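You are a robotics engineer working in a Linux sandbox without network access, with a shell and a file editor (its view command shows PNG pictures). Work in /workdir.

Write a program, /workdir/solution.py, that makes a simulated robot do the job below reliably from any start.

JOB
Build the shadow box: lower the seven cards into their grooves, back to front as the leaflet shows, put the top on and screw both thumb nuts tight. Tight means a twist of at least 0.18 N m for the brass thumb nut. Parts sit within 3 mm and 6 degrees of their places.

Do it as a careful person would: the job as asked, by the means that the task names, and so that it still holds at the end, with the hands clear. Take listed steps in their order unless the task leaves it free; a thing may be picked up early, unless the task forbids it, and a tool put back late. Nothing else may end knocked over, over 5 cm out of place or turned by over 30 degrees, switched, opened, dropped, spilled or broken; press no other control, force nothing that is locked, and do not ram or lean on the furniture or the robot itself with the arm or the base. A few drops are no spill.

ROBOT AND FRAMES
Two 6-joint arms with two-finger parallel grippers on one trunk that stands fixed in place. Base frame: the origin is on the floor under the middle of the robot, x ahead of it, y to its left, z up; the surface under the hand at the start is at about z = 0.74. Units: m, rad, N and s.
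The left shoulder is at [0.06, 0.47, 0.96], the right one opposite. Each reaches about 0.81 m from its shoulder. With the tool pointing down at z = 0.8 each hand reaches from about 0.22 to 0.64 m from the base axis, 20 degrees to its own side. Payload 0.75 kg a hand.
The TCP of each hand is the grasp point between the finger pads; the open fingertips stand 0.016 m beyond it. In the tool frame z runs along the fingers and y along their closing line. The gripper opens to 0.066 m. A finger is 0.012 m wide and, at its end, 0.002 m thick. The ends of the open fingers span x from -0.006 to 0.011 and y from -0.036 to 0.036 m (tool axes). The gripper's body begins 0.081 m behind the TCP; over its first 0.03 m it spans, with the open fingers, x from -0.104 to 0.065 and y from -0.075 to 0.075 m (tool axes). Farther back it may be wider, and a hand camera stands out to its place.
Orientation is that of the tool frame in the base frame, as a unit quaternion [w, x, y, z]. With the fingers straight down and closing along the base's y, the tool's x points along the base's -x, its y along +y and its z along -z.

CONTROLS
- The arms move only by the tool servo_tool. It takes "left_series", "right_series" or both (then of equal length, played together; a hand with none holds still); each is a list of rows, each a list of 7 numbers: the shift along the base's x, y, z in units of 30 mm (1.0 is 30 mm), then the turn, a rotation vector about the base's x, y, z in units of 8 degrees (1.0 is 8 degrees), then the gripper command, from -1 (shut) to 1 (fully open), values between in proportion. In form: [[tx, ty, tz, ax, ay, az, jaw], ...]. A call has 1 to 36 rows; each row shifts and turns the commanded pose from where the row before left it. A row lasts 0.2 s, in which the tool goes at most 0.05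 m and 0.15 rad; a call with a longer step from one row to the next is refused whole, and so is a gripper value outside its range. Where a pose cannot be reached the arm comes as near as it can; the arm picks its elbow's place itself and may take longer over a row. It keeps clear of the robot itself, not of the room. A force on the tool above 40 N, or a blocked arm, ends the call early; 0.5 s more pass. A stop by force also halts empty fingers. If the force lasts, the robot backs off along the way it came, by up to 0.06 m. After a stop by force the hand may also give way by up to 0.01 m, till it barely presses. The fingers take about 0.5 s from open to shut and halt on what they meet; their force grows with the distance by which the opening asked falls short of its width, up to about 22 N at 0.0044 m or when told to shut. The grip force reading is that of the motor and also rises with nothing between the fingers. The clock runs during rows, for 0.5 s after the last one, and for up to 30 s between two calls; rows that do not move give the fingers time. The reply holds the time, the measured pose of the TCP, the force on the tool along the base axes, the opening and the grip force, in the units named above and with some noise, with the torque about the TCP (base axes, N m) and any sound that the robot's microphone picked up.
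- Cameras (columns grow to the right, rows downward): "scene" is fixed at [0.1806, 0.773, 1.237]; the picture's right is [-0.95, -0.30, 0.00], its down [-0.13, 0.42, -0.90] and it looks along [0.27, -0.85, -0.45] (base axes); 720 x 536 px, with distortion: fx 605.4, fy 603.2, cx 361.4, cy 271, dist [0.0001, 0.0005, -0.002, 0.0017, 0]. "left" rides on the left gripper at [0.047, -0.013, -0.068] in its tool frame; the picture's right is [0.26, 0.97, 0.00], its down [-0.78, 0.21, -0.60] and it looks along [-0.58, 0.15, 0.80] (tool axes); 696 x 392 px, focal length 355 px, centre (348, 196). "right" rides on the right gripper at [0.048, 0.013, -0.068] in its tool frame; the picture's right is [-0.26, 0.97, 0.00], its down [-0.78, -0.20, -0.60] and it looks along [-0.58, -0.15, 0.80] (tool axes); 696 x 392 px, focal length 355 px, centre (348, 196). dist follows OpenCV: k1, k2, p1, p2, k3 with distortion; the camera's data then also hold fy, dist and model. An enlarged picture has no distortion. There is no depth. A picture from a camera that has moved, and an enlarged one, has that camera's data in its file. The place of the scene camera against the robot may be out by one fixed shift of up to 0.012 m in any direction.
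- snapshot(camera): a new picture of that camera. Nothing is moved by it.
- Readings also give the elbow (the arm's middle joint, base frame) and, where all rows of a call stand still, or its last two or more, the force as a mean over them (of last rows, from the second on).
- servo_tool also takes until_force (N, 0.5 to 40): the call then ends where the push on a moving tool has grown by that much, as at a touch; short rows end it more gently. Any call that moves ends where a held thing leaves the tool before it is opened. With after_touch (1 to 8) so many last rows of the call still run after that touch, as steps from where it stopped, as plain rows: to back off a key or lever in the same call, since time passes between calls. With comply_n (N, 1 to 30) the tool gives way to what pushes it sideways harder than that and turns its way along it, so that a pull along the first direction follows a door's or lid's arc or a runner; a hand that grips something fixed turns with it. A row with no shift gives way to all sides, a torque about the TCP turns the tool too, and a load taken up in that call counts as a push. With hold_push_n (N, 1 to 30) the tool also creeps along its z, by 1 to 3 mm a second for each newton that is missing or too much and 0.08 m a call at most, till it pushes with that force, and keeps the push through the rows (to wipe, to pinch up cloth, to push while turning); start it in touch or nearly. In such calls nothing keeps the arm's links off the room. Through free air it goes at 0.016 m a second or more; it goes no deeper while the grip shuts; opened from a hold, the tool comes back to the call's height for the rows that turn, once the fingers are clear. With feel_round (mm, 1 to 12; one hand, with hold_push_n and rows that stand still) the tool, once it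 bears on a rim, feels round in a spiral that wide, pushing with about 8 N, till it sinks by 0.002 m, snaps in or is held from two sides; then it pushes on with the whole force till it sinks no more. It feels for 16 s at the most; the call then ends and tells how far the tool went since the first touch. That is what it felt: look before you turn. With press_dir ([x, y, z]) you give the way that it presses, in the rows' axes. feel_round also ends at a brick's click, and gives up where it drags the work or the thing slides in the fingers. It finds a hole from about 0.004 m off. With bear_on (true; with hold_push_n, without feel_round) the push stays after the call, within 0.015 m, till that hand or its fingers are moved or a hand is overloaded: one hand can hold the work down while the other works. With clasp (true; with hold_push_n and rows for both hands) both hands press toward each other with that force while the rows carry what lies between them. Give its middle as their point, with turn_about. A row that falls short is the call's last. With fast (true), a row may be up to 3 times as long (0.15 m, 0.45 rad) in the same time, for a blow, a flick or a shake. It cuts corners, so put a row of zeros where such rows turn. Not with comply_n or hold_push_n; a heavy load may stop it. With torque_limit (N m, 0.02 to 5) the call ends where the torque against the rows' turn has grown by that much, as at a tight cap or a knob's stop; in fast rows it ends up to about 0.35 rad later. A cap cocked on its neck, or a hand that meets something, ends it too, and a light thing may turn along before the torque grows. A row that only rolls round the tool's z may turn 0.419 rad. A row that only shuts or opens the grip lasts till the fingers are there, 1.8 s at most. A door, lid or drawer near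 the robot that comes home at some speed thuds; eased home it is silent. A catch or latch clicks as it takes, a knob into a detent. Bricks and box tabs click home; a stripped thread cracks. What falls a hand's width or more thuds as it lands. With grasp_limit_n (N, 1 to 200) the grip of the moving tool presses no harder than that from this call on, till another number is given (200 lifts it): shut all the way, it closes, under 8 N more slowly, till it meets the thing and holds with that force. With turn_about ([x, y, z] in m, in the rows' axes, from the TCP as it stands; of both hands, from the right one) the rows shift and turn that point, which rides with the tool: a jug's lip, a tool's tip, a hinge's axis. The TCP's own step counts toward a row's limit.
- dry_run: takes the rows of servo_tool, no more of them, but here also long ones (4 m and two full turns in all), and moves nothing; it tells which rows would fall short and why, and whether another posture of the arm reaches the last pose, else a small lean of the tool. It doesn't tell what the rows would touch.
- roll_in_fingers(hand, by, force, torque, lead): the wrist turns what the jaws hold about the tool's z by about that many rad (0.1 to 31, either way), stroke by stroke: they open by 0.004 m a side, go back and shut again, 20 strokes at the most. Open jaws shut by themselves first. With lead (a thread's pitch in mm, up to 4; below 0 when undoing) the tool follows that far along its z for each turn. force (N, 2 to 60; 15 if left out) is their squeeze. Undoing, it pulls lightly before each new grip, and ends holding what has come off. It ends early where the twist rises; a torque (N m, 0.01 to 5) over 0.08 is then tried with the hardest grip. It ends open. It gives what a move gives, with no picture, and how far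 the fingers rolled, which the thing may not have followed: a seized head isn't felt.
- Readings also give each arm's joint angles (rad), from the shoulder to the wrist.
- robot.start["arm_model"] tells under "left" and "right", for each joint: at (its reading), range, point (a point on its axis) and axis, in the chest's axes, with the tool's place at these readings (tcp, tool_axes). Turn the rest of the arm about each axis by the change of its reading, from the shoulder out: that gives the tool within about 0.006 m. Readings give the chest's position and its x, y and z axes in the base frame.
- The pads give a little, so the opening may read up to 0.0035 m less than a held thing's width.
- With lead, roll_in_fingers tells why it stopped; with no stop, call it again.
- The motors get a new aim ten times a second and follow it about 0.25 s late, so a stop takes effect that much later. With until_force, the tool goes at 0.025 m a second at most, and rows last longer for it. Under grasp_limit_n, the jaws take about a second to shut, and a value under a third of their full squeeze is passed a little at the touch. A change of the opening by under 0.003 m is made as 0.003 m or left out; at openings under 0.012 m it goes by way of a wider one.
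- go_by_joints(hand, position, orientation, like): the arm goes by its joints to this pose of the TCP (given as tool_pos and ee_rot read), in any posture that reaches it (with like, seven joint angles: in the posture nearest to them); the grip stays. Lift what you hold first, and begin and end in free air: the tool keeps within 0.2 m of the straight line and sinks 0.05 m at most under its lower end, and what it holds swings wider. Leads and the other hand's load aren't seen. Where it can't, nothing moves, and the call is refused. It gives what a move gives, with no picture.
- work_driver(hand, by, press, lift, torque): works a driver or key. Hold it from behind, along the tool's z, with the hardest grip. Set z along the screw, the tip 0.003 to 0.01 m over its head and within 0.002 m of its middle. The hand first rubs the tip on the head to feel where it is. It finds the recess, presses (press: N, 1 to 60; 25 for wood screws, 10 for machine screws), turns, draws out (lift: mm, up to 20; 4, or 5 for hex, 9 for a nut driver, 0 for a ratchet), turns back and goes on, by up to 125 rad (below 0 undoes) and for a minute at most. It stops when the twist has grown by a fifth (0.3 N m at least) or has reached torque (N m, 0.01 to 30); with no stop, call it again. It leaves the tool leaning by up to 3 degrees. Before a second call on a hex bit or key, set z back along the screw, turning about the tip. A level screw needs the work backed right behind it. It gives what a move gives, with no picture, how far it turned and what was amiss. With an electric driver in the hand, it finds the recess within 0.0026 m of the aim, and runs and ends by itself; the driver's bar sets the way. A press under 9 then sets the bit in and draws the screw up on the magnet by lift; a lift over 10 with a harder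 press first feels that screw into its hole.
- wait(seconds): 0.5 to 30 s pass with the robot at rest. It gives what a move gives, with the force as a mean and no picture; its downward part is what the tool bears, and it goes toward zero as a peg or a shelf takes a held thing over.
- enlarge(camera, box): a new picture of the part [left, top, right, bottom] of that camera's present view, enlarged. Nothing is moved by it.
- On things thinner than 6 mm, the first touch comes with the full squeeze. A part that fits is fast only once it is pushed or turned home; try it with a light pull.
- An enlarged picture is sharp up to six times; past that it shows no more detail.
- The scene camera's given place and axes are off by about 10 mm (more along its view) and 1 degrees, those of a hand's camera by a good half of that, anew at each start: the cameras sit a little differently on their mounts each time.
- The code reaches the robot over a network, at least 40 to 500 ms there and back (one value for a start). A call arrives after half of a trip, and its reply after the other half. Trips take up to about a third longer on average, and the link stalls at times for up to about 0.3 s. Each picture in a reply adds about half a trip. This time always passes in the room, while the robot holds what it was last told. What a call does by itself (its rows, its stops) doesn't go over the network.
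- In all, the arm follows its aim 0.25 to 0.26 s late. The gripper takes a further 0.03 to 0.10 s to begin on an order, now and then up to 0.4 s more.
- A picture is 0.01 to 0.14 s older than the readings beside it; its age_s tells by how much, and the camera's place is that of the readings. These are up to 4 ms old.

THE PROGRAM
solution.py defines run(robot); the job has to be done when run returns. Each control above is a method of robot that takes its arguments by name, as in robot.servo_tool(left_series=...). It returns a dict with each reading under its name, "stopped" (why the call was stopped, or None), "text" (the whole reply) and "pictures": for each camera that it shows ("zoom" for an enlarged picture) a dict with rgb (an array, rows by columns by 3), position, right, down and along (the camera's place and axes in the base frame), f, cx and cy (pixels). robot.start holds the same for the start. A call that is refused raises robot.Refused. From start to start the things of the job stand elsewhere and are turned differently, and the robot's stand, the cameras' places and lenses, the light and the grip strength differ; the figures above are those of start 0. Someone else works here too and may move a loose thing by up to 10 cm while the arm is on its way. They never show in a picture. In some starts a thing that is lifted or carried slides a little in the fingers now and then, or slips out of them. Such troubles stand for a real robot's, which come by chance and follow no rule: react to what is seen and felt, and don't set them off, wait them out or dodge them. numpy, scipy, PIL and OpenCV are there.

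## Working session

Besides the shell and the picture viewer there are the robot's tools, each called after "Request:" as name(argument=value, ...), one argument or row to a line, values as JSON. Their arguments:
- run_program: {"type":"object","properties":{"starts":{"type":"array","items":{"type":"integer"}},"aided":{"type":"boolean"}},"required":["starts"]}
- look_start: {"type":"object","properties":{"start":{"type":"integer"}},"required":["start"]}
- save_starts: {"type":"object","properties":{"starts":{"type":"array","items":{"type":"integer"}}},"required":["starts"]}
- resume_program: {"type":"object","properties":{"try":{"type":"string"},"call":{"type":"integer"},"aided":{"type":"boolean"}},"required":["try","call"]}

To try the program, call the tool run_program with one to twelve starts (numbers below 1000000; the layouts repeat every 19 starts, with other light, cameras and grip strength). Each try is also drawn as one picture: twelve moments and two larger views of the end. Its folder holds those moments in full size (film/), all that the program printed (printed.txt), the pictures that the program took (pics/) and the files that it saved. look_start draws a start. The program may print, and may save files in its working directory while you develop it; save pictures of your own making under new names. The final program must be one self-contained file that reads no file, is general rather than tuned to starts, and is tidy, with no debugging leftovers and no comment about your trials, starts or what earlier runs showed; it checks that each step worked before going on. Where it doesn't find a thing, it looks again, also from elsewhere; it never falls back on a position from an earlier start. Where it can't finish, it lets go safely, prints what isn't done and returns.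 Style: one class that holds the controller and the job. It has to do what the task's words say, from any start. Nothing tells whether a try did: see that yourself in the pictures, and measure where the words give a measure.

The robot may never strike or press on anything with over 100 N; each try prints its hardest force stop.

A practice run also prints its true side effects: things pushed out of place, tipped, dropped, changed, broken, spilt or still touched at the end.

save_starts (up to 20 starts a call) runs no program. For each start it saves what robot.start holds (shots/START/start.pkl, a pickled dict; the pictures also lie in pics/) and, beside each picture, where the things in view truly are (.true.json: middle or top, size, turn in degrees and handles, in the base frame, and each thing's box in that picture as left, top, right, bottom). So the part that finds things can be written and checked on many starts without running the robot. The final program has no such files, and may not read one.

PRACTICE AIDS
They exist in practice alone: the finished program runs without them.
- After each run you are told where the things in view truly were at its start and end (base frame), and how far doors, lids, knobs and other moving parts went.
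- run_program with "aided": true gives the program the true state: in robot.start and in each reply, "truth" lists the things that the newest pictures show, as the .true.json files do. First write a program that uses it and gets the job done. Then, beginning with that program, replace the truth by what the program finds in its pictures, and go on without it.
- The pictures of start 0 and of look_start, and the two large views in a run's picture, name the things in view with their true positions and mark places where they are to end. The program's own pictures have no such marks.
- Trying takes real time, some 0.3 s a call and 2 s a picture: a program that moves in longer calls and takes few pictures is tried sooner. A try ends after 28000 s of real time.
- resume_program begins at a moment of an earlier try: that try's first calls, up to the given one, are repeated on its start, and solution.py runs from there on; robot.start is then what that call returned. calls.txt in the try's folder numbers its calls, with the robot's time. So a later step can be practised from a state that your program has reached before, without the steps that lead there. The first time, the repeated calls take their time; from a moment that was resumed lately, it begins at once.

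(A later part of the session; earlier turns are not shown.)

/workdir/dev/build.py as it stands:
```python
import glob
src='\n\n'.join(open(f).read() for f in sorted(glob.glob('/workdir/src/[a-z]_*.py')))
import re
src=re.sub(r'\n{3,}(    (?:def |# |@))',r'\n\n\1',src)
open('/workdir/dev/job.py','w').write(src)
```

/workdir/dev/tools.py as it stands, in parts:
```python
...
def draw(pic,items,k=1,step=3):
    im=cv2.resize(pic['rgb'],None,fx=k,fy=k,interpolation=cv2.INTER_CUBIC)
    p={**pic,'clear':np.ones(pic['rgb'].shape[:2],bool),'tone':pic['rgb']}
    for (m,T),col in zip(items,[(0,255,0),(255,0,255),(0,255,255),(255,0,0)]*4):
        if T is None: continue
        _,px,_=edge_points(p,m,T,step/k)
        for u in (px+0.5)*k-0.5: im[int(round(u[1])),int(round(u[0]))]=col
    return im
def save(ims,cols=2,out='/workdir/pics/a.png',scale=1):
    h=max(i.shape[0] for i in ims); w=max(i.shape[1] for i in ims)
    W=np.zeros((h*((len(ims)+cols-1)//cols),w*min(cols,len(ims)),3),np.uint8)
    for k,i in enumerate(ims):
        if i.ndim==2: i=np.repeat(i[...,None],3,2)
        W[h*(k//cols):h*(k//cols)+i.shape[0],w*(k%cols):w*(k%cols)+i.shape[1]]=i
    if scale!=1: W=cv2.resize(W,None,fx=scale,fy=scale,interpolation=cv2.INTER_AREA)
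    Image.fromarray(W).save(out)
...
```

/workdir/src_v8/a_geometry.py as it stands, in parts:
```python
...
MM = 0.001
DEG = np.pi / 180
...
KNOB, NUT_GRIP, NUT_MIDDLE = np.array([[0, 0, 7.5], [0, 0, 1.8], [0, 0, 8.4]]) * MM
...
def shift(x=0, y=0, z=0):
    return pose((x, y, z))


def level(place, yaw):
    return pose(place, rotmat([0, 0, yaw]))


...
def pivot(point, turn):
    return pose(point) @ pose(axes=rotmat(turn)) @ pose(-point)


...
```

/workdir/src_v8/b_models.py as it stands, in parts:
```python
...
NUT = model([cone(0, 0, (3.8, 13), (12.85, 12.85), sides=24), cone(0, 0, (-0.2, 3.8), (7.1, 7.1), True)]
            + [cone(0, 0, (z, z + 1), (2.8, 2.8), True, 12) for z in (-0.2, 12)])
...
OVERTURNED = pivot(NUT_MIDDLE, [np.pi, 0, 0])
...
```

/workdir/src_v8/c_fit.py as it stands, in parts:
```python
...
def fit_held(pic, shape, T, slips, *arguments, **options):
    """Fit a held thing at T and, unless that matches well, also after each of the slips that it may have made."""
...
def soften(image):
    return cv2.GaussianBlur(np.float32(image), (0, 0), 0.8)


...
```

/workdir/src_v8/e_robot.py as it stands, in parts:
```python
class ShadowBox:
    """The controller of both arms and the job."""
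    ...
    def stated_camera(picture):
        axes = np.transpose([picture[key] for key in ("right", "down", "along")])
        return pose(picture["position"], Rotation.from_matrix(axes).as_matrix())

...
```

View /workdir/runs/052_start312/film.png

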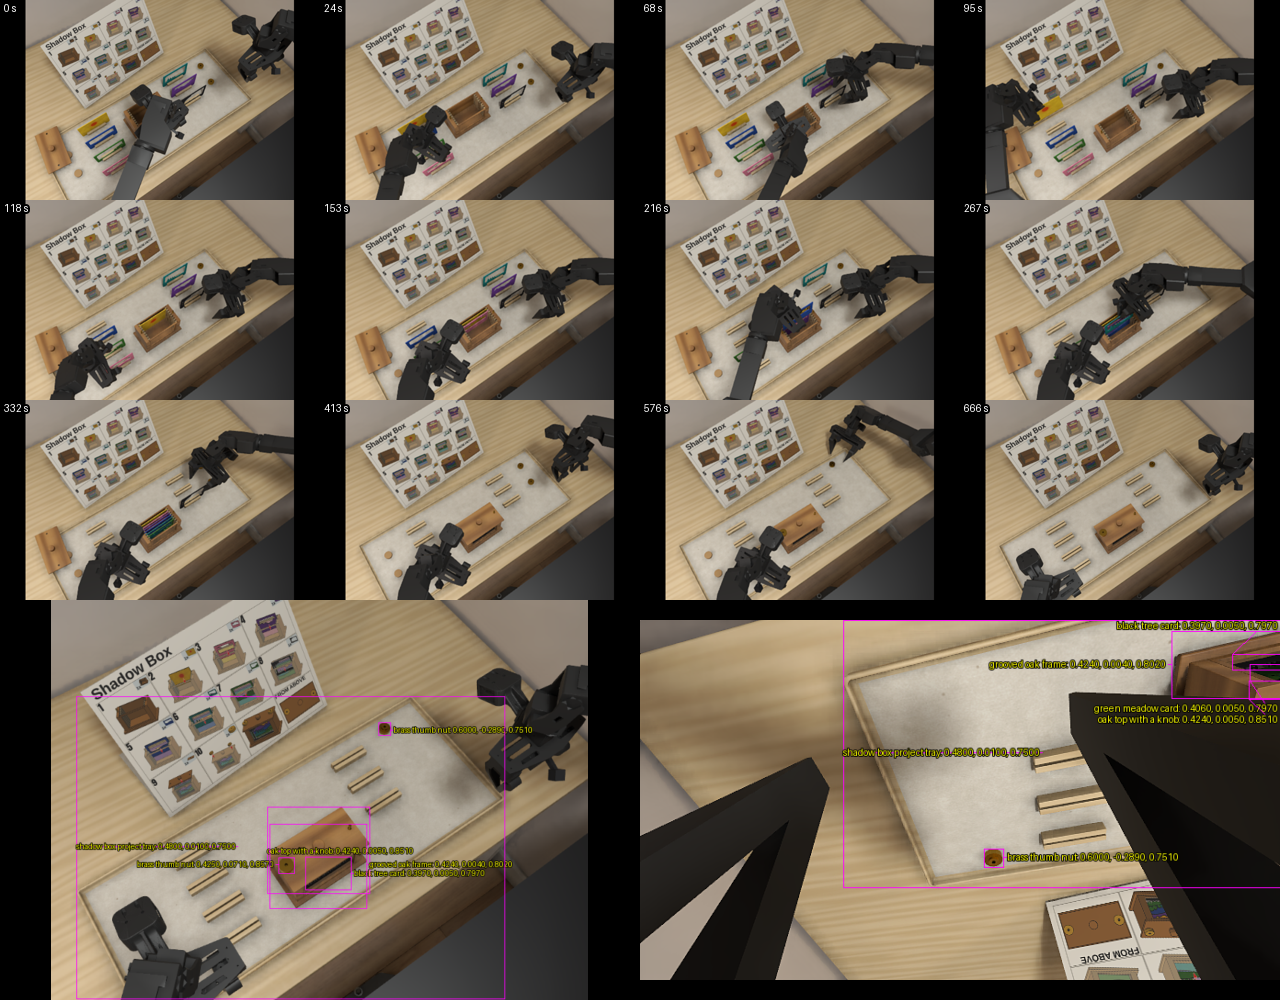

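```bash
cd /workdir && python3 - <<'E'
from PIL import Image
d='runs/052_start312/pics/'
n=['298_zoom','300_right','320_zoom','323_right','342_right','360_right']
W=Image.new('RGB',(1392,392*3))
for i,k in enumerate(n):
    W.paste(Image.open(d+k+'.png').resize((696,392)),((i%2)*696,(i//2)*392))
W.save('pics/a.png')
E
cat runs/052_start312/pics/323_right.json; cat dev/harness.py; cat dev/devrun.py; cat dev/tools.py
```

```text
{"position": [0.6153, -0.3092, 0.8717], "right": [0.9906, 0.001, -0.1371], "down": [0.0225, -0.9876, 0.1552], "along": [-0.1353, -0.1568, -0.9783], "f": 354.8, "cx": 348.0, "cy": 196.0, "age_s": 0.083}import sys,pickle,time,traceback,numpy as np
sys.path.insert(0,'/workdir/dev')
import job
from job import *
np.set_printoptions(precision=2,suppress=True,linewidth=200)
class Dev(ShadowBox):
    def __init__(s,robot):
        s.ncall=0; s.pics=[]; s.out=open('log.txt','w'); s.t0=time.time(); s.tag=''; s.moves=[]
        super().__init__(robot)
    def say(s,*a):
        print('%3d %5.1f'%(s.ncall,s.state['time_s']),*a,file=s.out,flush=True)
    def note(s,*a): s.say(*[round(float(x),3) if isinstance(x,(float,np.floating)) else x for x in a])
    def call(s,name,**k):
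        r=super().call(name,**k); s.ncall+=1
        if name not in('servo_tool','snapshot','enlarge','wait') or r['stopped']:
            s.say('  ',name,'STOP' if r['stopped'] else '',r['stopped'],[l for l in r['text'].split('\n') if not l.startswith(('left_','right_','chest','time_s','truth','left joints','right joints'))])
        return r
    def move(s,hand,*goals,**k):
        q0=s.angles(hand); r=super().move(hand,*goals,**k); T=s.tool(hand); g=goals[-1]
        q1=s.angles(hand); qg=inverse(s.arms[hand],g,q1+s.offsets[hand])-s.offsets[hand]
        s.moves.append((hand,q0,qg,q1))
        s.say('  mv',hand,np.round(g[:3,3]*1e3),np.round(tool_angles(g)/DEG),'err',np.round((T[:3,3]-g[:3,3])*1e3,1),'%.1fdeg'%(s.miss(hand,g)[1]/DEG),'st %.3f'%s.stretch(hand,g),'F',s.state[hand+'_contact_force'],'op',s.state[hand+'_opening'])
        return r
    def look(s,hand,*a,**k):
        p=super().look(hand,*a,**k)
        s.pics.append({**{k:p[k] for k in ('f','cx','cy','hand','angles','opening','turned')},'png':cv2.imencode('.png',p['rgb'])[1],'tag':s.tag,'frame':s.frame,'nsol':len(s.solids),'call':s.ncall,'truth':s.state.get('truth'),'both':{h:(s.angles(h),s.state[h+'_opening']) for h in SIDE}})
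        return p
    def dump(s,name='log.pkl'):
        d={k:v for k,v in s.__dict__.items() if k not in('robot','out')}
        if name!='log.pkl': d['pics']=[]
        d['start']=s.__dict__.get('start') or s.robot.start
        pickle.dump(d,open(name,'wb')); s.say('DUMP',name)
def restore(f):
    d=pickle.load(open(f,'rb')); s=Dev.__new__(Dev); s.__dict__.update(d); s.out=sys.stdout
    s.robot=type('R',(),{'start':d['start']})
    for p in s.pics: p['rgb']=cv2.imdecode(p['png'],1)
    return s

def resume(robot,f):
    s=restore(f); s.robot=robot; s.state=robot.start; s.out=open('log.txt','w'); s.pics=[]
    return s
import sys; sys.path.insert(0,'/workdir/dev')
from harness import *
def run(robot):
    s=Dev(robot)
    try:
        s.build()
    finally: s.dump()
import sys; sys.path.insert(0,'/workdir/dev')
from harness import *
import glob
from PIL import Image
def draw(pic,items,k=1,step=3):
    im=cv2.resize(pic['rgb'],None,fx=k,fy=k,interpolation=cv2.INTER_CUBIC)
    p={**pic,'clear':np.ones(pic['rgb'].shape[:2],bool),'tone':pic['rgb']}
    for (m,T),col in zip(items,[(0,255,0),(255,0,255),(0,255,255),(255,0,0)]*4):
        if T is None: continue
        _,px,_=edge_points(p,m,T,step/k)
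        for u in (px+0.5)*k-0.5: im[int(round(u[1])),int(round(u[0]))]=col
    return im
def save(ims,cols=2,out='/workdir/pics/a.png',scale=1):
    h=max(i.shape[0] for i in ims); w=max(i.shape[1] for i in ims)
    W=np.zeros((h*((len(ims)+cols-1)//cols),w*min(cols,len(ims)),3),np.uint8)
    for k,i in enumerate(ims):
        if i.ndim==2: i=np.repeat(i[...,None],3,2)
        W[h*(k//cols):h*(k//cols)+i.shape[0],w*(k%cols):w*(k%cols)+i.shape[1]]=i
    if scale!=1: W=cv2.resize(W,None,fx=scale,fy=scale,interpolation=cv2.INTER_AREA)
    Image.fromarray(W).save(out)
def truth(s,name):
    for T in [p['truth'] for p in s.pics[::-1]]+[s.start.get('truth')]:
        f=[t for t in T or [] if name in t['name']]
        if f: return f
    return []
def sil(pic,m,T):
    mask=np.zeros(pic['rgb'].shape[:2],np.uint8)
    for V in m['hulls']:
        C=apply(T,V)
        cv2.fillConvexPoly(mask,cv2.convexHull(np.int32(project(pic,C)*8)),1,shift=3)
    return mask
```

View /workdir/pics/a.png

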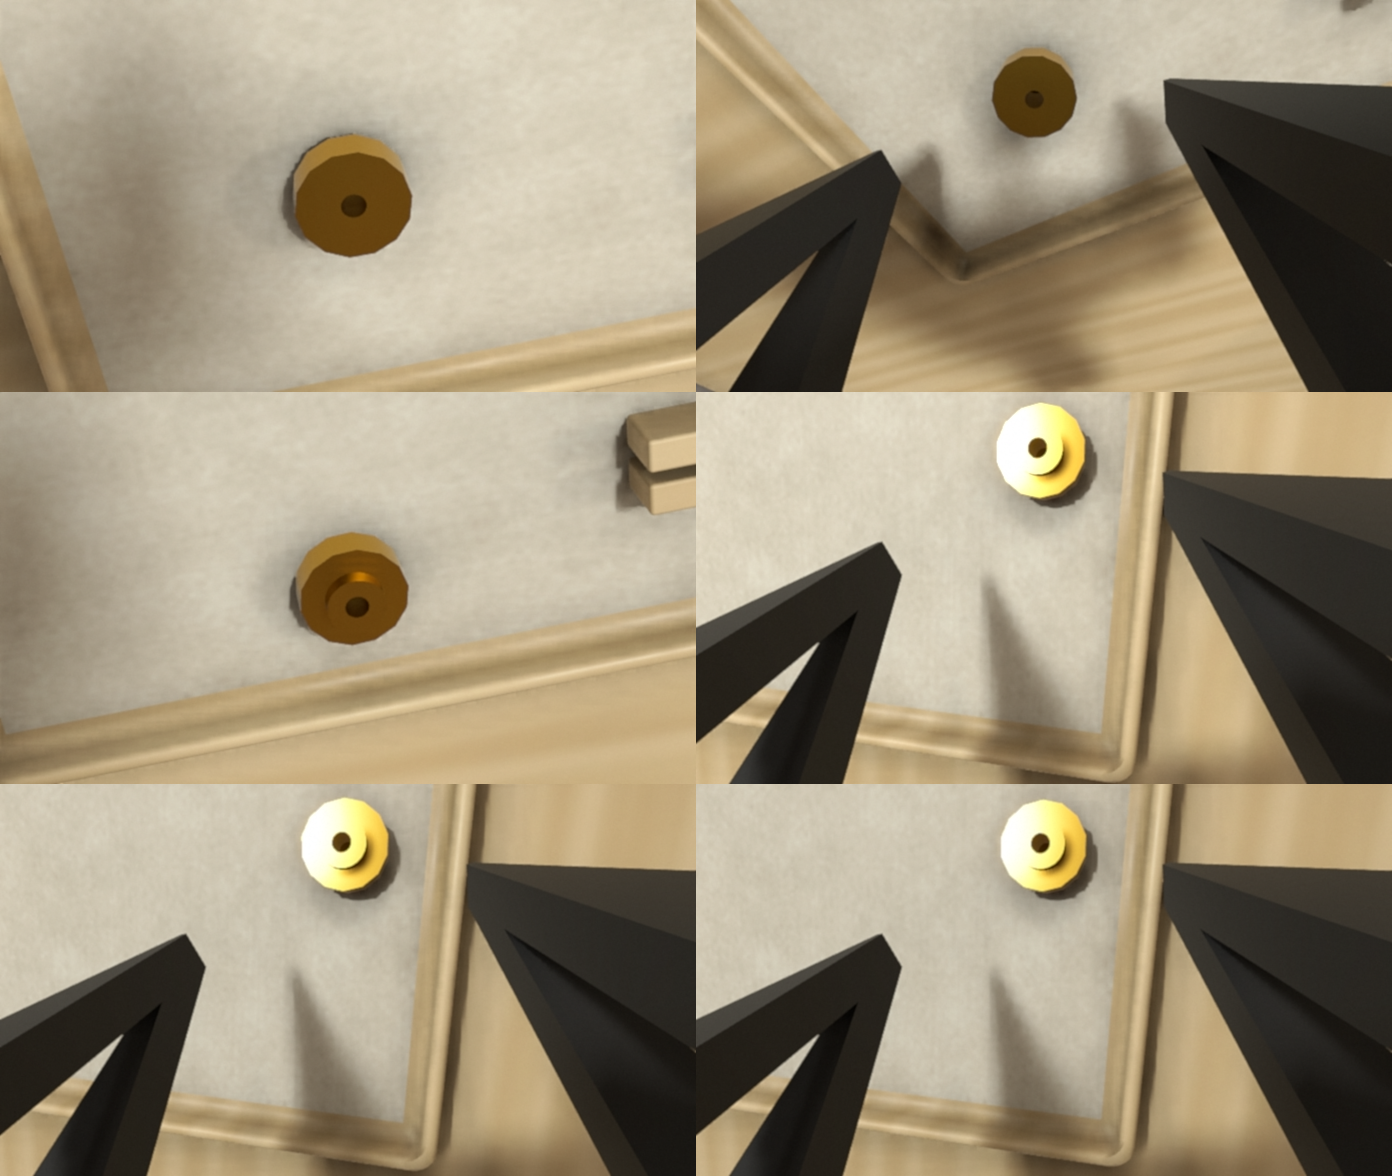

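```bash
cd /workdir && python3 dev/build.py && cat > /tmp/n312.py <<'E'
import sys,json; sys.path.insert(0,'/workdir/dev')
from tools import *
d='/workdir/runs/052_start312/pics/'
def load(k):
    j=json.load(open(d+k+'.json')); rgb=np.array(Image.open(d+k+'.png').convert('RGB'))
    pic=dict(rgb=rgb,f=j['f'],cx=j['cx'],cy=j['cy'],tone=soften(rgb),clear=np.ones(rgb.shape[:2],bool))
    return pic,ShadowBox.stated_camera(j)
ims=[]
for k in ['323_right','342_right']:
    pic,C=load(k)
    up=level([0.6,-0.289,0.7445],0)
    for name,g in (('up',up),('over',shift(z=-3.8*MM)@up@OVERTURNED)):
        slips = [pivot(NUT_MIDDLE, tip * DEG * np.array([0,1,0])) for tip in range(-30, 31, 5)]
        T,q=fit_held(pic,NUT,inv(C)@g,slips,0.1*pic['f'],[0.01, 0.01, 0.01, 0.06, 0.06, 0.001],slide=True)
        print(k,name,q,(C@T)[:3,3],(C@T)[:3,2])
        ims.append(draw(pic,[(NUT,T)],3)[:450,750:1350])
save(ims)
E
python3 /tmp/n312.py
```

```text
323_right up 0.5909336085144827 [ 0.6  -0.29  0.75] [ 0.01 -0.02  1.  ]
323_right over 0.4500592512501432 [ 0.6  -0.29  0.77] [-0.17  0.08 -0.98]
342_right up 0.6124187122124759 [ 0.6  -0.29  0.75] [ 0.01 -0.04  1.  ]
342_right over 0.5274248015537604 [ 0.6  -0.29  0.77] [ 0.01  0.   -1.  ]
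```

View /workdir/pics/a.png

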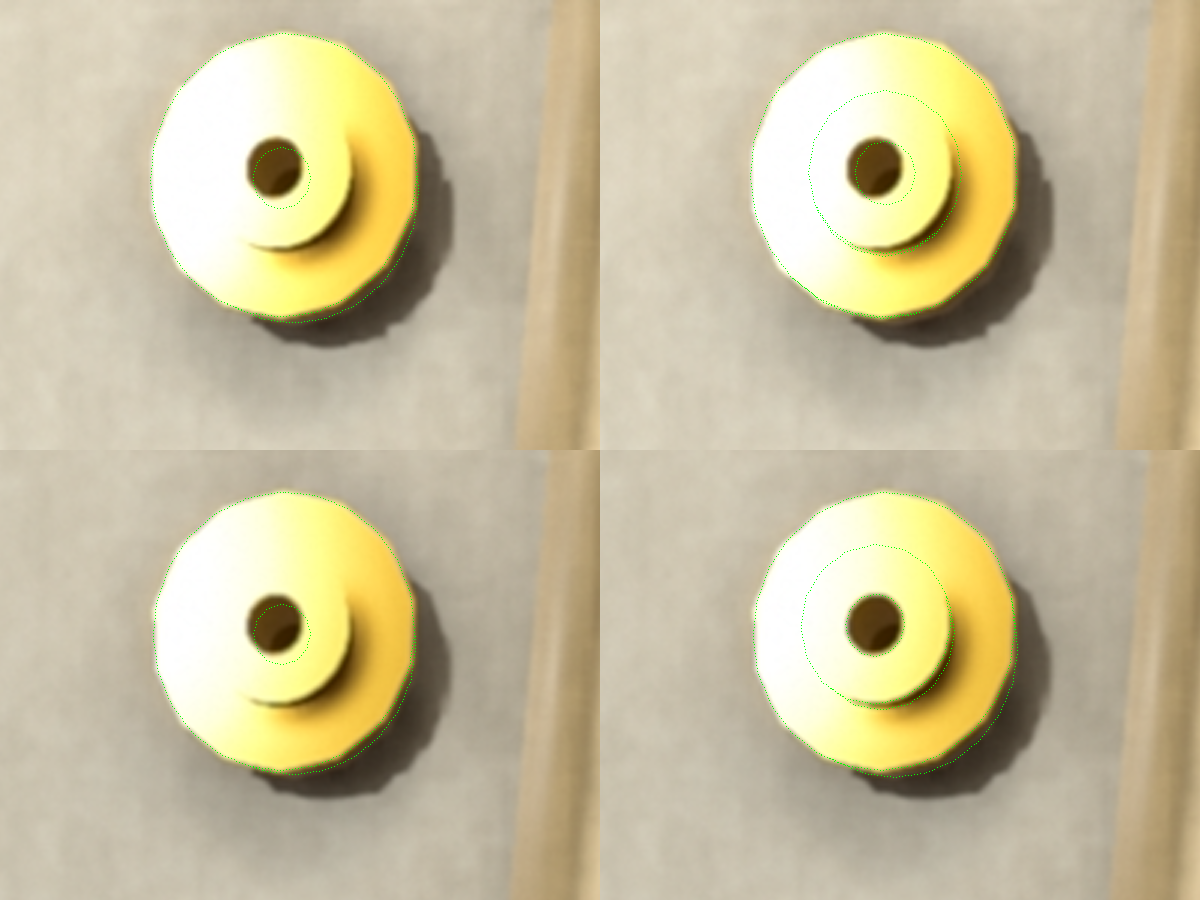

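```bash
cd /workdir && grep -n "note" src/j_nuts.py | head -20; cat /tmp/nm.py | head -60; ls runs | awk -F_ '{print $1}' | uniq -c | tail -20; grep -n -B12 -A12 "Trouble\|not at" runs/051_start257/log.txt | head -80; cat runs/051_start257/printed.txt
```

```text
10:            self.note("nut", quality)
12:        self.note("nut", quality, untwist(inv(guess) @ eye @ T) * [1e3, 1e3, 1e3, 57, 57, 57], (eye @ T)[:3, 3] / MM,
22:        self.note("box", quality, None if T is None else untwist(inv(self.frame) @ inv(back) @ T) * [1e3, 1e3, 1e3, 57, 57, 57])
36:        self.note("nut on", quality)
62:                    self.note("tip", lean, lean + way * turn, tool_angles(start) / DEG, tool_angles(end) / DEG)
118:            self.note("hole", (nut[:3, 3] - [0, stud, 0]) / MM, np.arccos(nut[2, 2]) / DEG)
144:        self.note("wobble", wobble * 1e3)
178:            self.note("off", off / MM)
193:            self.note("twist", twists[-1], self.state[hand + "_opening"], self.wrist(hand), self.state[hand + "_finger_force"])
208:                self.note("height", height / MM)
import glob,re,sys,numpy as np
for f in sorted(glob.glob(f'runs/{sys.argv[1]}_start*/log.txt')):
    t=open(f).read()
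    mis=[float(x) for x in re.search(r' misses \[(.*)\]',t).group(1).split()]
    fq=[float(x) for x in re.findall(r' frame ([\d.]+) \[',t)]
    cq=[float(x) for x in re.findall(r' (?:yellow|pink|purple|blue|teal|green|black) ([\d.]+) \[.*moved',t)]
    pre=[float(x) for x in re.findall(r' (?:yellow|pink|purple|blue|teal|green|black) ([\d.]+) \(',t)]
    nq=[float(x) for x in re.findall(r'^ *\d+ +[\d.]+ nut ([\d.]+)',t,re.M)]
    bq=[float(x) for x in re.findall(r' box ([\d.]+)',t)]
    tq=[float(x) for x in re.findall(r' top ([\d.]+) \[.*moved',t)]
    seat=[np.array([float(x) for x in m.split()]) for m in re.findall(r' seat \w+ \[(.*)\]',t)]
    on=re.findall(r' (?:top|nut) on ([\d.]+)',t)
    print(f[9:-8],'miss %.2f'%max(mis),'frame %.2f'%min(fq),'pre %.2f'%min(pre),'card %.2f'%min(cq),'top %.2f'%min(tq),'nut %.2f'%min(nq),'box %.2f'%min(bq),'seat %.2f'%min(s[:2].mean()-s[2:].mean() for s in seat),'on',on,'corners',t.count(' corners '),'toptries',len(tq)//3,'holes',t.count(' hole '),'stops',t.count('torque grew')//2,'strokes',t.count(' height '))
      4 033
      2 034
     12 035
      1 036
      3 037
     12 038
     12 039
     12 040
     12 041
     12 042
     12 043
      4 044
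     12 045
     12 046
     12 047
      1 048
      1 049
      1 050
     12 051
     12 052
288-229 412.3 find nut 0.753 [ 585.75 -319.56  746.43  -54.23    0.56  170.54]
289-230 412.3 examine 0.818 [0. 0. 1.]
290-230 412.3 evidence 0.834 53.75
291-230 412.3 evidence 0.471 31.834
292-231 415.8   mv right [ 469. -319.  969.] [5. 7. 6.] err [-0.3 -0.3  0.5] 0.3deg st 0.494 F [-9.1, -1.3, -5.3] op 0.066
293-232 415.8 find nut 0.745 [ 529.22 -299.78  743.21   -0.      0.     -0.01]
294-233 415.8 examine 0.766 [0. 0. 1.]
295-233 415.8 evidence 0.792 63.374
296-233 415.8 evidence 0.499 41.114
297-234 420.6   mv left [336. 143. 954.] [-65. -26.  -7.] err [ 0.  -3.2  6.3] 1.5deg st 0.388 F [1.3, -3.0, -1.0] op 0.0656
298-235 424.6   mv right [ 503. -292.  802.] [-15.  -8. -29.] err [-2.8 -1.4  1.2] 1.1deg st 0.403 F [-1.3, 0.5, 0.4] op 0.066
299-236 424.6 nut 0.188
300:236 424.6 TROUBLE putting the left nut on the nut is not at the fingers
301-236 424.6 STEP putting the left nut on
302-239 429.0   mv left [ 336.  141. 1010.] [-65. -27.  -6.] err [ 0.9  0.1 -0.9] 0.4deg st 0.417 F [1.2, -0.8, -0.7] op 0.0656
303-242 432.7   mv right [ 501. -294.  853.] [-15.  -8. -30.] err [ 0.3 -0.  -4.2] 0.6deg st 0.404 F [-2.4, -1.9, -3.0] op 0.066
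304-243 434.3   mv left [336. 143. 954.] [-65. -26.  -7.] err [-1.1  0.3  2.3] 0.2deg st 0.388 F [2.1, -2.8, 1.8] op 0.0656
305-244 434.3 frame 0.744 [-0.6  -1.99 -0.22 -0.43  0.19  0.24]
306-245 434.3 frame 0.759 [ 0.01 -0.08 -0.02 -0.01  0.01 -0.01]
307-245 434.3 nut on 0.123
308-246 439.1   mv left [ 304.   15. 1071.] [-5. -7.  6.] err [ 3.6 -3.6 -6.5] 2.1deg st 0.591 F [-7.4, 12.6, -9.4] op 0.0656
309-247 439.1 find nut 0 None
310-248 443.2   mv right [ 416. -299.  969.] [5. 7. 6.] err [1.8 1.9 4.9] 0.8deg st 0.453 F [-1.6, 0.2, -1.3] op 0.066
311-249 443.2 find nut 0.772 [ 583.31 -319.16  743.25   -0.      0.01   -0.  ]
312-250 443.2 examine 0.803 [0. 0. 1.]
Trouble with putting the left nut on: the nut is not at the fingers.
The right nut is down and bore 0.27 N m.
The left nut is down and bore 0.32 N m.
The shadow box is built.
```

```bash
cd /workdir && head -75 runs/052_start313/calls.txt | tr '\n' ';'; ls runs/052_start313/pics | head -60 | tr '\n' ' '; ls runs/052_start313/film; cat runs/052_start313/printed.txt
```

```text
1 2.0 s servo_tool;2 2.1 s snapshot;3 4.3 s servo_tool;4 4.6 s snapshot;5 7.0 s servo_tool;6 7.1 s snapshot;7 9.3 s servo_tool;8 9.4 s snapshot;9 13.2 s servo_tool;10 15.2 s servo_tool;11 15.3 s enlarge;12 19.4 s servo_tool;13 19.4 s enlarge;14 22.4 s servo_tool;15 22.5 s enlarge;16 26.6 s servo_tool;17 26.7 s enlarge;18 31.3 s servo_tool;19 31.3 s snapshot;20 35.0 s servo_tool;21 35.0 s snapshot;22 40.7 s servo_tool;23 43.5 s servo_tool;24 43.6 s enlarge;25 45.2 s servo_tool;26 46.6 s servo_tool;27 47.8 s servo_tool;28 49.0 s servo_tool;29 50.2 s servo_tool;30 51.4 s servo_tool;31 52.4 s servo_tool;32 53.8 s servo_tool;33 55.8 s servo_tool;34 56.9 s servo_tool;35 57.9 s servo_tool;36 58.7 s servo_tool;37 60.3 s servo_tool;38 61.1 s servo_tool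;39 61.9 s servo_tool;40 63.4 s servo_tool;41 67.6 s servo_tool;42 67.7 s enlarge;43 71.7 s servo_tool;44 77.8 s servo_tool;45 79.0 s servo_tool;46 79.1 s snapshot;47 80.7 s servo_tool;48 81.9 s servo_tool;49 83.5 s servo_tool;50 84.7 s servo_tool;51 85.6 s servo_tool;52 87.2 s servo_tool;53 89.2 s servo_tool;54 91.8 s servo_tool;55 91.8 s enlarge;56 93.5 s servo_tool;57 95.1 s servo_tool;58 96.7 s servo_tool;59 96.8 s enlarge;60 99.0 s servo_tool;61 100.0 s servo_tool;62 101.6 s servo_tool;63 101.7 s enlarge;64 104.6 s servo_tool;65 106.1 s servo_tool;66 106.2 s snapshot;67 107.7 s servo_tool;68 109.1 s servo_tool;69 110.1 s servo_tool;70 111.7 s servo_tool;71 113.5 s servo_tool;72 116.0 s servo_tool;73 116.0 s enlarge;74 117.5 s servo_tool;75 118.8 s servo_tool;000_left.json 000_left.png 000_right.json 000_right.png 000_scene.json 000_scene.png 002_left.json 002_left.png 004_right.json 004_right.png 007_left.json 007_left.png 009_right.json 009_right.png 013_zoom.json 013_zoom.png 016_zoom.json 016_zoom.png 018_zoom.json 018_zoom.png 021_zoom.json 021_zoom.png 023_left.json 023_left.png 026_right.json 026_right.png 030_zoom.json 030_zoom.png 052_zoom.json 052_zoom.png 058_left.json 058_left.png 069_zoom.json 069_zoom.png 074_zoom.json 074_zoom.png 079_zoom.json 079_zoom.png 082_left.json 082_left.png 091_zoom.json 091_zoom.png 097_zoom.json 097_zoom.png 102_zoom.json 102_zoom.png 107_right.json 107_right.png 115_zoom.json 115_zoom.png 118_zoom.json 118_zoom.png 123_zoom.json 123_zoom.png 128_left.json 128_left.png 140_zoom.json 140_zoom.png 144_zoom.json 144_zoom.png 00_0s.png
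01_41s.png
02_63s.png
03_102s.png
04_127s.png
05_184s.png
06_232s.png
07_322s.png
08_401s.png
09_555s.png
10_654s.png
11_752s.png
Trouble with drawing the frame near: something is in the hand's way.
The right nut is down and bore 0.36 N m.
The left nut is down and bore 0.24 N m.
The shadow box is built.
```

```bash
cd /workdir && python3 - <<'E'
import glob,re,numpy as np
q=[]
for f in sorted(glob.glob('runs/04[0-9]_start*/log.txt')+glob.glob('runs/05*_start*/log.txt')):
    t=open(f).read()
    for m in re.finditer(r'^ *(\d+) +[\d.]+ nut ([\d.]+)',t,re.M): q.append((float(m.group(2)),f[5:-8],m.group(1)))
q.sort(); print(len(q)); print(q[:30])
E
for s in 244 246 250 252 256; do echo == $s; grep -A16 "STEP drawing" runs/051_start$s/log.txt | cut -c1-170; done; python3 - <<'E'
from PIL import Image
d='/workdir/runs/052_start313/'
W=Image.new('RGB',(1440,940))
W.paste(Image.open(d+'film/01_41s.png'),(0,0));W.paste(Image.open(d+'film/02_63s.png'),(720,0))
W.paste(Image.open(d+'pics/030_zoom.png'),(0,540));W.paste(Image.open(d+'pics/052_zoom.png'),(720,540))
W.save('/workdir/pics/a.png')
E
```

```text
4548
[(0.0, '046_start220', '225'), (0.038, '047_start242', '278'), (0.098, '046_start224', '233'), (0.1, '042_start184', '227'), (0.188, '051_start257', '236'), (0.211, '040_start147', '219'), (0.26, '041_start157', '390'), (0.287, '047_start238', '575'), (0.348, '047_start238', '627'), (0.395, '047_start238', '601'), (0.409, '047_start238', '505'), (0.409, '047_start238', '528'), (0.461, '046_start223', '237'), (0.462, '042_start173', '21'), (0.464, '045_start200', '227'), (0.468, '041_start158', '21'), (0.469, '042_start186', '21'), (0.471, '045_start205', '260'), (0.473, '042_start182', '21'), (0.473, '047_start240', '21'), (0.479, '045_start204', '219'), (0.49, '047_start238',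 '24'), (0.5, '040_start145', '21'), (0.521, '041_start159', '21'), (0.522, '046_start222', '245'), (0.531, '051_start250', '21'), (0.534, '047_start237', '21'), (0.536, '041_start162', '21'), (0.542, '040_start142', '21'), (0.543, '044_start3', '21')]
== 244
 21  38.3 STEP drawing the frame near
 22  43.5   mv right [ 456. -136.  955.] [65. 26. -7.] err [-0.6 -0.4 -2.3] 1.5deg st 0.478 F [-1.9, -0.3, -1.6] op 0.0659
 23  46.4   mv left [544.  76. 904.] [  0.   0. -28.] err [ -1.5   1.7 -12.5] 1.2deg st 0.568 F [-7.3, 7.5, -3.1] op 0.0659
 24  46.4 frame 0.772 [ 0.93  0.75  0.12  0.2  -0.21  0.04]
 25  48.3   mv left [545.  76. 859.] [  0.   0. -28.] err [ 0.5 -0.2  1.9] 0.6deg st 0.560 F [1.3, -1.7, -0.6] op 0.04
 26  49.8   mv left [545.  76. 839.] [  0.   0. -28.] err [-1.1  2.   0.5] 0.1deg st 0.558 F [0.8, -0.2, -0.2] op 0.04
 27  51.1   mv left [545.  76. 839.] [  0.   0. -28.] err [-0.5 -0.5  0.6] 0.0deg st 0.558 F [-4.5, 4.4, -1.0] op 0.04
 28  52.2 grip 0.019 32.8
 29  53.7   mv left [545.  76. 850.] [  0.   0. -28.] err [-1.3  0.  -6.8] 1.0deg st 0.559 F [3.7, -3.7, -3.0] op 0.0192
 30  56.4   mv left [438.  64. 849.] [  0.   0. -28.] err [ 1.1 -0.   0.9] 0.7deg st 0.500 F [5.6, -10.3, -4.7] op 0.0192
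 31  57.7   mv left [438.  64. 845.] [  0.   0. -28.] err [-0.7  1.8 -0.3] 0.4deg st 0.500 F [4.6, -7.9, -3.5] op 0.0192
 32  59.2   mv left [438.  64. 837.] [  0.   0. -28.] err [-0.1 -0.4  4.5] 0.5deg st 0.499 F [0.7, -0.5, -3.8] op 0.0192
 34  61.8   mv left [438.  63. 891.] [ -0.  -0. -28.] err [ 2.1 -3.1  5.3] 0.7deg st 0.507 F [3.6, -4.0, -1.0] op 0.0402
 35  63.7   mv right [ 349. -149.  957.] [65. 26. -7.] err [0.8 0.5 2.5] 0.4deg st 0.395 F [7.4, 5.3, 2.3] op 0.0659
 36  63.7 frame 0.791 [ 0.28  0.68 -2.08  0.56 -0.1   0.05]
 36  63.7 STEP putting the yellow card in
 37  69.5   mv left [614. 210. 902.] [ 92. -26.  -1.] err [-0.2 -2.1  2.5] 2.4deg st 0.590 F [6.8, -2.7, 2.1] op 0.0659
== 246
 21  42.1 STEP drawing the frame near
 21  42.1 STEP putting the yellow card in
 22  48.6   mv right [ 310. -138.  955.] [65. 26. -7.] err [-1.3  1.2 -3.1] 1.2deg st 0.375 F [0.6, 0.5, -2.0] op 0.066
 23  53.8   mv left [479. 205. 900.] [ 89. -24.   0.] err [-1.5 -1.8 -8.3] 1.9deg st 0.475 F [7.8, -3.9, 1.0] op 0.066
 24  55.4   mv left [479. 205. 880.] [ 89. -24.   0.] err [-1.7  0.9  1.6] 0.2deg st 0.470 F [-2.1, 1.0, -0.8] op 0.066
 25  55.4 yellow 0.622 (array([-1.43, -1.6 , -0.09]), array([-0.45,  0.76, -0.19]))
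 26  57.9   mv left [478. 205. 846.] [ 90. -24.   0.] err [-0.4  0.4 -0.1] 0.3deg st 0.462 F [-2.1, 0.5, -1.3] op 0.0242
 27  59.6   mv left [478. 205. 826.] [ 90. -24.   0.] err [ 0.7 -0.   0.4] 0.4deg st 0.459 F [-0.1, -0.3, -2.5] op 0.0242
 28  61.0 grip 0.001 32.6
 29  62.9   mv left [478. 204. 852.] [ 90. -24.  -0.] err [-0.6  1.4 -1.3] 0.3deg st 0.462 F [4.4, -1.6, -0.3] op 0.0012
 30  65.1   mv left [477. 206. 959.] [ 90. -24.  -0.] err [ 4.8 -2.6 -0.3] 0.2deg st 0.490 F [3.8, -1.2, 0.3] op 0.0012
 31  68.0   mv left [430.  19. 959.] [ 90. -24.  -0.] err [-0.3  1.9 -2.7] 0.8deg st 0.552 F [3.6, -2.4, 0.3] op 0.0012
 32  68.0 frame 0.832 [0.19 0.03 0.24 0.06 0.   0.04]
 32  68.0 yellow 0.914 [  0.51   0.13 129.6    0.49  -0.49  -0.3 ] moved [ 0.86 -2.91  1.65 -0.19 -0.36 -0.06]
 33  70.4   mv left [430.  22. 950.] [ 90. -24.   0.] err [-1.1 -0.  -2.5] 0.2deg st 0.549 F [-4.9, 4.8, -3.8] op 0.0012
 34  72.2   mv left [430.  22. 926.] [ 90. -24.   0.] err [ 0.2 -0.2  0.7] 0.3deg st 0.542 F [4.9, -3.7, 0.9] op 0.0012
 34  72.2 off [0.27 0.65 0.04 0.65]
== 250
 21  42.7 STEP drawing the frame near
 22  49.1   mv right [ 408. -132.  955.] [65. 26. -7.] err [ 0.1 -1.3 -5.1] 1.6deg st 0.444 F [1.6, 0.9, -0.5] op 0.0659
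 23  52.3   mv left [496.  80. 904.] [  0.   0. -28.] err [-2.9  1.4 -9.5] 1.4deg st 0.533 F [-4.6, 3.5, -1.6] op 0.0659
 24  52.3 frame 0.716 [ 0.01  0.57 -0.14 -0.06  0.01  0.03]
 25  55.2   mv left [496.  81. 859.] [  0.   0. -28.] err [0.6 0.9 0.6] 0.3deg st 0.524 F [0.6, -0.6, -1.4] op 0.0402
 26  57.0   mv left [496.  81. 839.] [  0.   0. -28.] err [-1.3 -0.2 -0. ] 0.2deg st 0.522 F [-4.9, 6.8, -1.1] op 0.0402
 27  58.3 grip 0.019 23.4
 28  60.2   mv left [495.  81. 849.] [  0.   0. -28.] err [-1.6  1.7 -8.9] 0.7deg st 0.522 F [-2.8, 3.9, -1.9] op 0.0191
 29  62.6   mv left [430.  65. 849.] [  0.   0. -28.] err [2.8 1.2 2.1] 0.2deg st 0.495 F [5.1, -8.8, -3.6] op 0.0191
 30  64.1   mv left [430.  65. 845.] [  0.   0. -28.] err [0.1 0.7 4. ] 0.2deg st 0.495 F [-5.0, 8.3, -4.4] op 0.0191
 31  65.8   mv left [430.  65. 845.] [  0.   0. -28.] err [-0.7 -0.7 -0. ] 0.2deg st 0.495 F [-0.5, 1.9, -4.1] op 0.0191
 32  67.6   mv left [430.  65. 837.] [  0.   0. -28.] err [-0.9 -0.9  1.7] 0.6deg st 0.494 F [-4.1, 2.6, 0.1] op 0.0191
 34  70.9   mv left [430.  64. 889.] [ -0.  -1. -28.] err [ 1.2 -3.6  1.6] 0.6deg st 0.501 F [1.6, -1.1, -0.7] op 0.0402
 35  72.9   mv right [ 341. -149.  955.] [65. 26. -7.] err [0.8 0.5 0.2] 0.5deg st 0.388 F [3.7, 2.9, -0.6] op 0.0659
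 36  72.9 frame 0.73 [ 0.73  0.23 -0.32  0.24  0.36 -0.01]
 36  72.9 STEP putting the yellow card in
 37  79.2   mv left [574. 212. 900.] [ 89. -24.   0.] err [ 1.  -0.5 -2.1] 2.6deg st 0.558 F [9.3, -3.4, 1.2] op 0.0659
== 252
 21  33.8 STEP drawing the frame near
 22  39.5   mv right [ 402. -129.  954.] [65. 26. -7.] err [ 0.3 -0.3 -4.2] 1.3deg st 0.441 F [3.5, 2.4, 0.4] op 0.0659
 23  42.3   mv left [489.  83. 903.] [  1.   1. -28.] err [-1.9  2.3 -9.6] 1.2deg st 0.528 F [-6.5, 9.5, -3.0] op 0.0659
 24  42.3 frame 0.764 [ 0.02  0.46 -0.42  0.05 -0.1  -0.1 ]
 25  44.0   mv left [489.  83. 858.] [  1.   1. -28.] err [-1.1 -1.1 -0.5] 0.3deg st 0.519 F [2.9, -3.5, 0.0] op 0.04
 26  45.3   mv left [489.  83. 838.] [  1.   1. -28.] err [-1.5  0.8 -0.3] 0.2deg st 0.516 F [-6.9, 7.5, -2.2] op 0.04
 27  46.5   mv left [489.  83. 838.] [  1.   1. -28.] err [ 0.5  0.8 -1.1] 0.2deg st 0.516 F [-1.3, 3.0, -0.9] op 0.04
 28  47.4 grip 0.019 27.0
 29  48.8   mv left [490.  84. 847.] [  1.   1. -28.] err [-0.4 -0.  -6.3] 0.7deg st 0.517 F [4.5, -7.7, -3.1] op 0.0192
 30  50.8   mv left [429.  67. 848.] [  0.   0. -28.] err [ 1.4 -0.2  1.5] 0.3deg st 0.492 F [6.6, -10.2, -4.1] op 0.0192
 31  51.9   mv left [429.  67. 844.] [  0.   0. -28.] err [-1.9  2.1 -1.1] 0.3deg st 0.491 F [-1.4, 2.6, -5.7] op 0.0192
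 32  53.3   mv left [429.  67. 836.] [  0.   0. -28.] err [-0.2  0.3  2.4] 0.2deg st 0.490 F [-3.5, 4.6, -3.7] op 0.0192
 34  55.8   mv left [429.  67. 889.] [  0.  -0. -28.] err [ 2.8 -2.4  5.5] 0.9deg st 0.498 F [-2.6, 4.3, -2.5] op 0.0402
 35  57.4   mv right [ 340. -145.  954.] [65. 26. -7.] err [1.3 0.6 3.7] 0.3deg st 0.389 F [5.9, 3.6, 2.1] op 0.0659
 36  57.4 frame 0.763 [-0.69  1.27 -0.79  0.14  0.04  0.09]
 36  57.4 STEP putting the yellow card in
 37  62.8   mv left [565. 215. 899.] [ 90. -24.  -0.] err [-0.2 -1.6  2.2] 2.1deg st 0.547 F [9.8, -3.1, 3.0] op 0.0659
== 256
 21  37.6 STEP drawing the frame near
 22  43.2   mv right [ 416. -136.  954.] [65. 26. -7.] err [ 1.1 -1.  -4. ] 1.3deg st 0.447 F [6.2, 3.0, 0.1] op 0.066
 23  46.1   mv left [504.  76. 904.] [  0.   0. -28.] err [-2.1  2.2 -8.8] 1.2deg st 0.541 F [-5.5, 7.2, -1.7] op 0.066
 24  46.1 frame 0.802 [ 0.28 -0.07 -0.14  0.08 -0.14 -0.06]
 25  48.1   mv left [504.  76. 859.] [  0.   0. -28.] err [-0.2 -0.4 -0.8] 0.1deg st 0.533 F [-1.6, 1.9, -0.8] op 0.04
 26  49.6   mv left [504.  76. 839.] [  0.   0. -28.] err [-0.2  1.2 -0.3] 0.1deg st 0.531 F [0.3, -1.5, -0.6] op 0.04
 27  50.7 grip 0.019 28.6
 28  52.2   mv left [504.  77. 848.] [ -0.   0. -28.] err [-1.5  1.1 -8.9] 0.7deg st 0.531 F [2.4, -2.7, -4.2] op 0.0192
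 29  54.4   mv left [431.  64. 849.] [  0.   0. -28.] err [ 0.6 -1.7  3.7] 0.3deg st 0.496 F [4.9, -9.6, -4.1] op 0.0192
 30  55.7   mv left [431.  64. 845.] [  0.   0. -28.] err [0.7 0.7 3.2] 0.3deg st 0.495 F [-0.8, 0.5, -3.8] op 0.0192
 31  57.2   mv left [431.  64. 837.] [  0.   0. -28.] err [0.1 0.1 1.4] 0.2deg st 0.494 F [-3.7, 4.2, -3.8] op 0.0192
 33  60.2   mv left [431.  64. 888.] [  1.  -0. -28.] err [ 2.4 -2.2  3.2] 0.4deg st 0.502 F [2.7, -3.6, -1.0] op 0.0403
 34  62.2   mv right [ 343. -148.  954.] [65. 26. -7.] err [0.  1.6 3.1] 0.4deg st 0.389 F [2.4, 3.1, 0.8] op 0.066
 35  62.2 frame 0.814 [ 0.48  0.84  0.75  0.05  0.01 -0.07]
 35  62.2 STEP putting the yellow card in
 36  68.0   mv left [582. 208. 899.] [ 90. -24.   0.] err [-2.4 -0.3  0.5] 2.3deg st 0.566 F [-0.7, 0.7, -0.4] op 0.066
 37  69.3   mv left [582. 208. 879.] [ 90. -24.   0.] err [-0.4  0.3 -1.2] 0.4deg st 0.562 F [-1.3, 0.5, 1.0] op 0.066
```

View /workdir/pics/a.png

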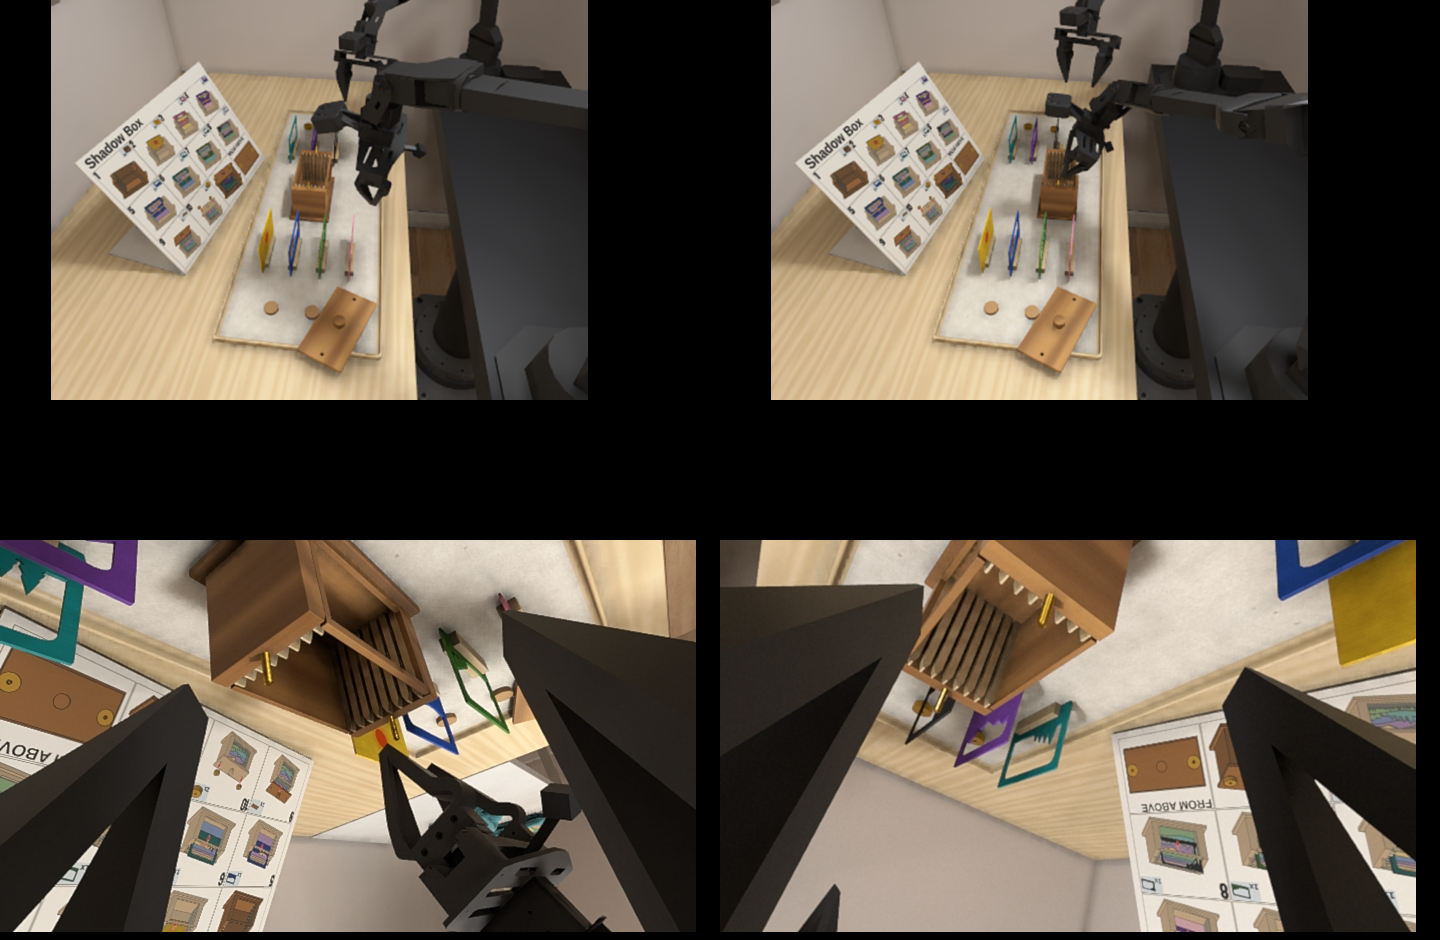

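```bash
cd /workdir && cat > solution.py <<'E'
def run(robot):
    s = robot.start
    print({k: s[k] for k in ("time_s", "left_tool_pos", "left_ee_rot", "left_contact_force", "left_opening")})
E
```

```text
(no output)
```

Request:
resume_program(
  try="052_start313",
  call=31,
)

```text
start 313: the program ran to its end; ended at 52 s after 0 calls; force stops 0; side effects: scene frame is still touched; picture: runs/053_start313/film.png
truly, at the start (base frame, m): black tree card middle [0.46, -0.18, 0.787], turned -90.0 degrees; green meadow card middle [0.455, 0.195, 0.787], turned -90.0 degrees; teal pine wood card middle [0.58, -0.18, 0.787], turned -90.0 degrees; blue hill card middle [0.515, 0.195, 0.787], turned -90.0 degrees; purple mountain card middle [0.52, -0.18, 0.787], turned -90.0 degrees; pink cloud card middle [0.395, 0.195, 0.787], turned -90.0 degrees; yellow sun card middle [0.575, 0.195, 0.787], turned -90.0 degrees; oak top with a knob middle [0.406, 0.357, 0.764], turned -112.0 degrees; brass thumb nut middle [0.555, -0.3, 0.751], turned 90.0 degrees; brass thumb nut middle [0.473, -0.295, 0.751], turned -164.0 degrees; grooved oak frame middle [0.499, 0.01, 0.802], turned -90.0 degrees; shadow box project tray middle [0.48, 0.01, 0.75], turned -90.0 degrees
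truly, at the end (base frame, m): black tree card middle [0.46, -0.18, 0.787], turned -90.0 degrees; green meadow card middle [0.455, 0.195, 0.787], turned -90.0 degrees; teal pine wood card middle [0.58, -0.18, 0.787], turned -90.0 degrees; blue hill card middle [0.515, 0.195, 0.787], turned -90.0 degrees; purple mountain card middle [0.52, -0.18, 0.787], turned -90.0 degrees; pink cloud card middle [0.395, 0.195, 0.787], turned -90.0 degrees; yellow sun card middle [0.575, 0.195, 0.787], turned -90.0 degrees; oak top with a knob middle [0.406, 0.357, 0.764], turned -112.0 degrees; grooved oak frame middle [0.499, 0.011, 0.803], turned -90.0 degrees; shadow box project tray middle [0.48, 0.01, 0.75], turned -90.0 degrees; shadow box leaflet middle [0.789, 0.05, 0.873], turned -101.0 degrees
{'time_s': 52.4, 'left_tool_pos': [0.4982, 0.0765, 0.8384], 'left_ee_rot': [0.252, 0.02, 0.967, 0.026], 'left_contact_force': [0.3, -0.8, 0.4], 'left_opening': 0.0191}
```

Request:
resume_program(
  try="052_start313",
  call=33,
)

```text
start 313: the program ran to its end; ended at 56 s after 0 calls; force stops 0; side effects: scene frame is still touched; picture: runs/054_start313/film.png
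truly, at the start (base frame, m): black tree card middle [0.46, -0.18, 0.787], turned -90.0 degrees; green meadow card middle [0.455, 0.195, 0.787], turned -90.0 degrees; teal pine wood card middle [0.58, -0.18, 0.787], turned -90.0 degrees; blue hill card middle [0.515, 0.195, 0.787], turned -90.0 degrees; purple mountain card middle [0.52, -0.18, 0.787], turned -90.0 degrees; pink cloud card middle [0.395, 0.195, 0.787], turned -90.0 degrees; yellow sun card middle [0.575, 0.195, 0.787], turned -90.0 degrees; oak top with a knob middle [0.406, 0.357, 0.764], turned -112.0 degrees; brass thumb nut middle [0.555, -0.3, 0.751], turned 90.0 degrees; brass thumb nut middle [0.473, -0.295, 0.751], turned -164.0 degrees; grooved oak frame middle [0.499, 0.01, 0.802], turned -90.0 degrees; shadow box project tray middle [0.48, 0.01, 0.75], turned -90.0 degrees
truly, at the end (base frame, m): black tree card middle [0.46, -0.18, 0.787], turned -90.0 degrees; green meadow card middle [0.455, 0.195, 0.787], turned -90.0 degrees; teal pine wood card middle [0.58, -0.18, 0.787], turned -90.0 degrees; blue hill card middle [0.515, 0.195, 0.787], turned -90.0 degrees; purple mountain card middle [0.52, -0.18, 0.787], turned -90.0 degrees; pink cloud card middle [0.395, 0.195, 0.787], turned -90.0 degrees; yellow sun card middle [0.575, 0.195, 0.787], turned -90.0 degrees; oak top with a knob middle [0.406, 0.357, 0.764], turned -112.0 degrees; brass thumb nut middle [0.555, -0.3, 0.751], turned 90.0 degrees; grooved oak frame middle [0.428, -0.003, 0.817], turned -90.0 degrees; shadow box project tray middle [0.48, 0.01, 0.75], turned -90.0 degrees; shadow box leaflet middle [0.789, 0.05, 0.873], turned -101.0 degrees
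{'time_s': 55.8, 'left_tool_pos': [0.4277, 0.0632, 0.8526], 'left_ee_rot': [0.26, 0.018, 0.965, 0.02], 'left_contact_force': [6.4, -10.3, -3.6], 'left_opening': 0.0191}
```

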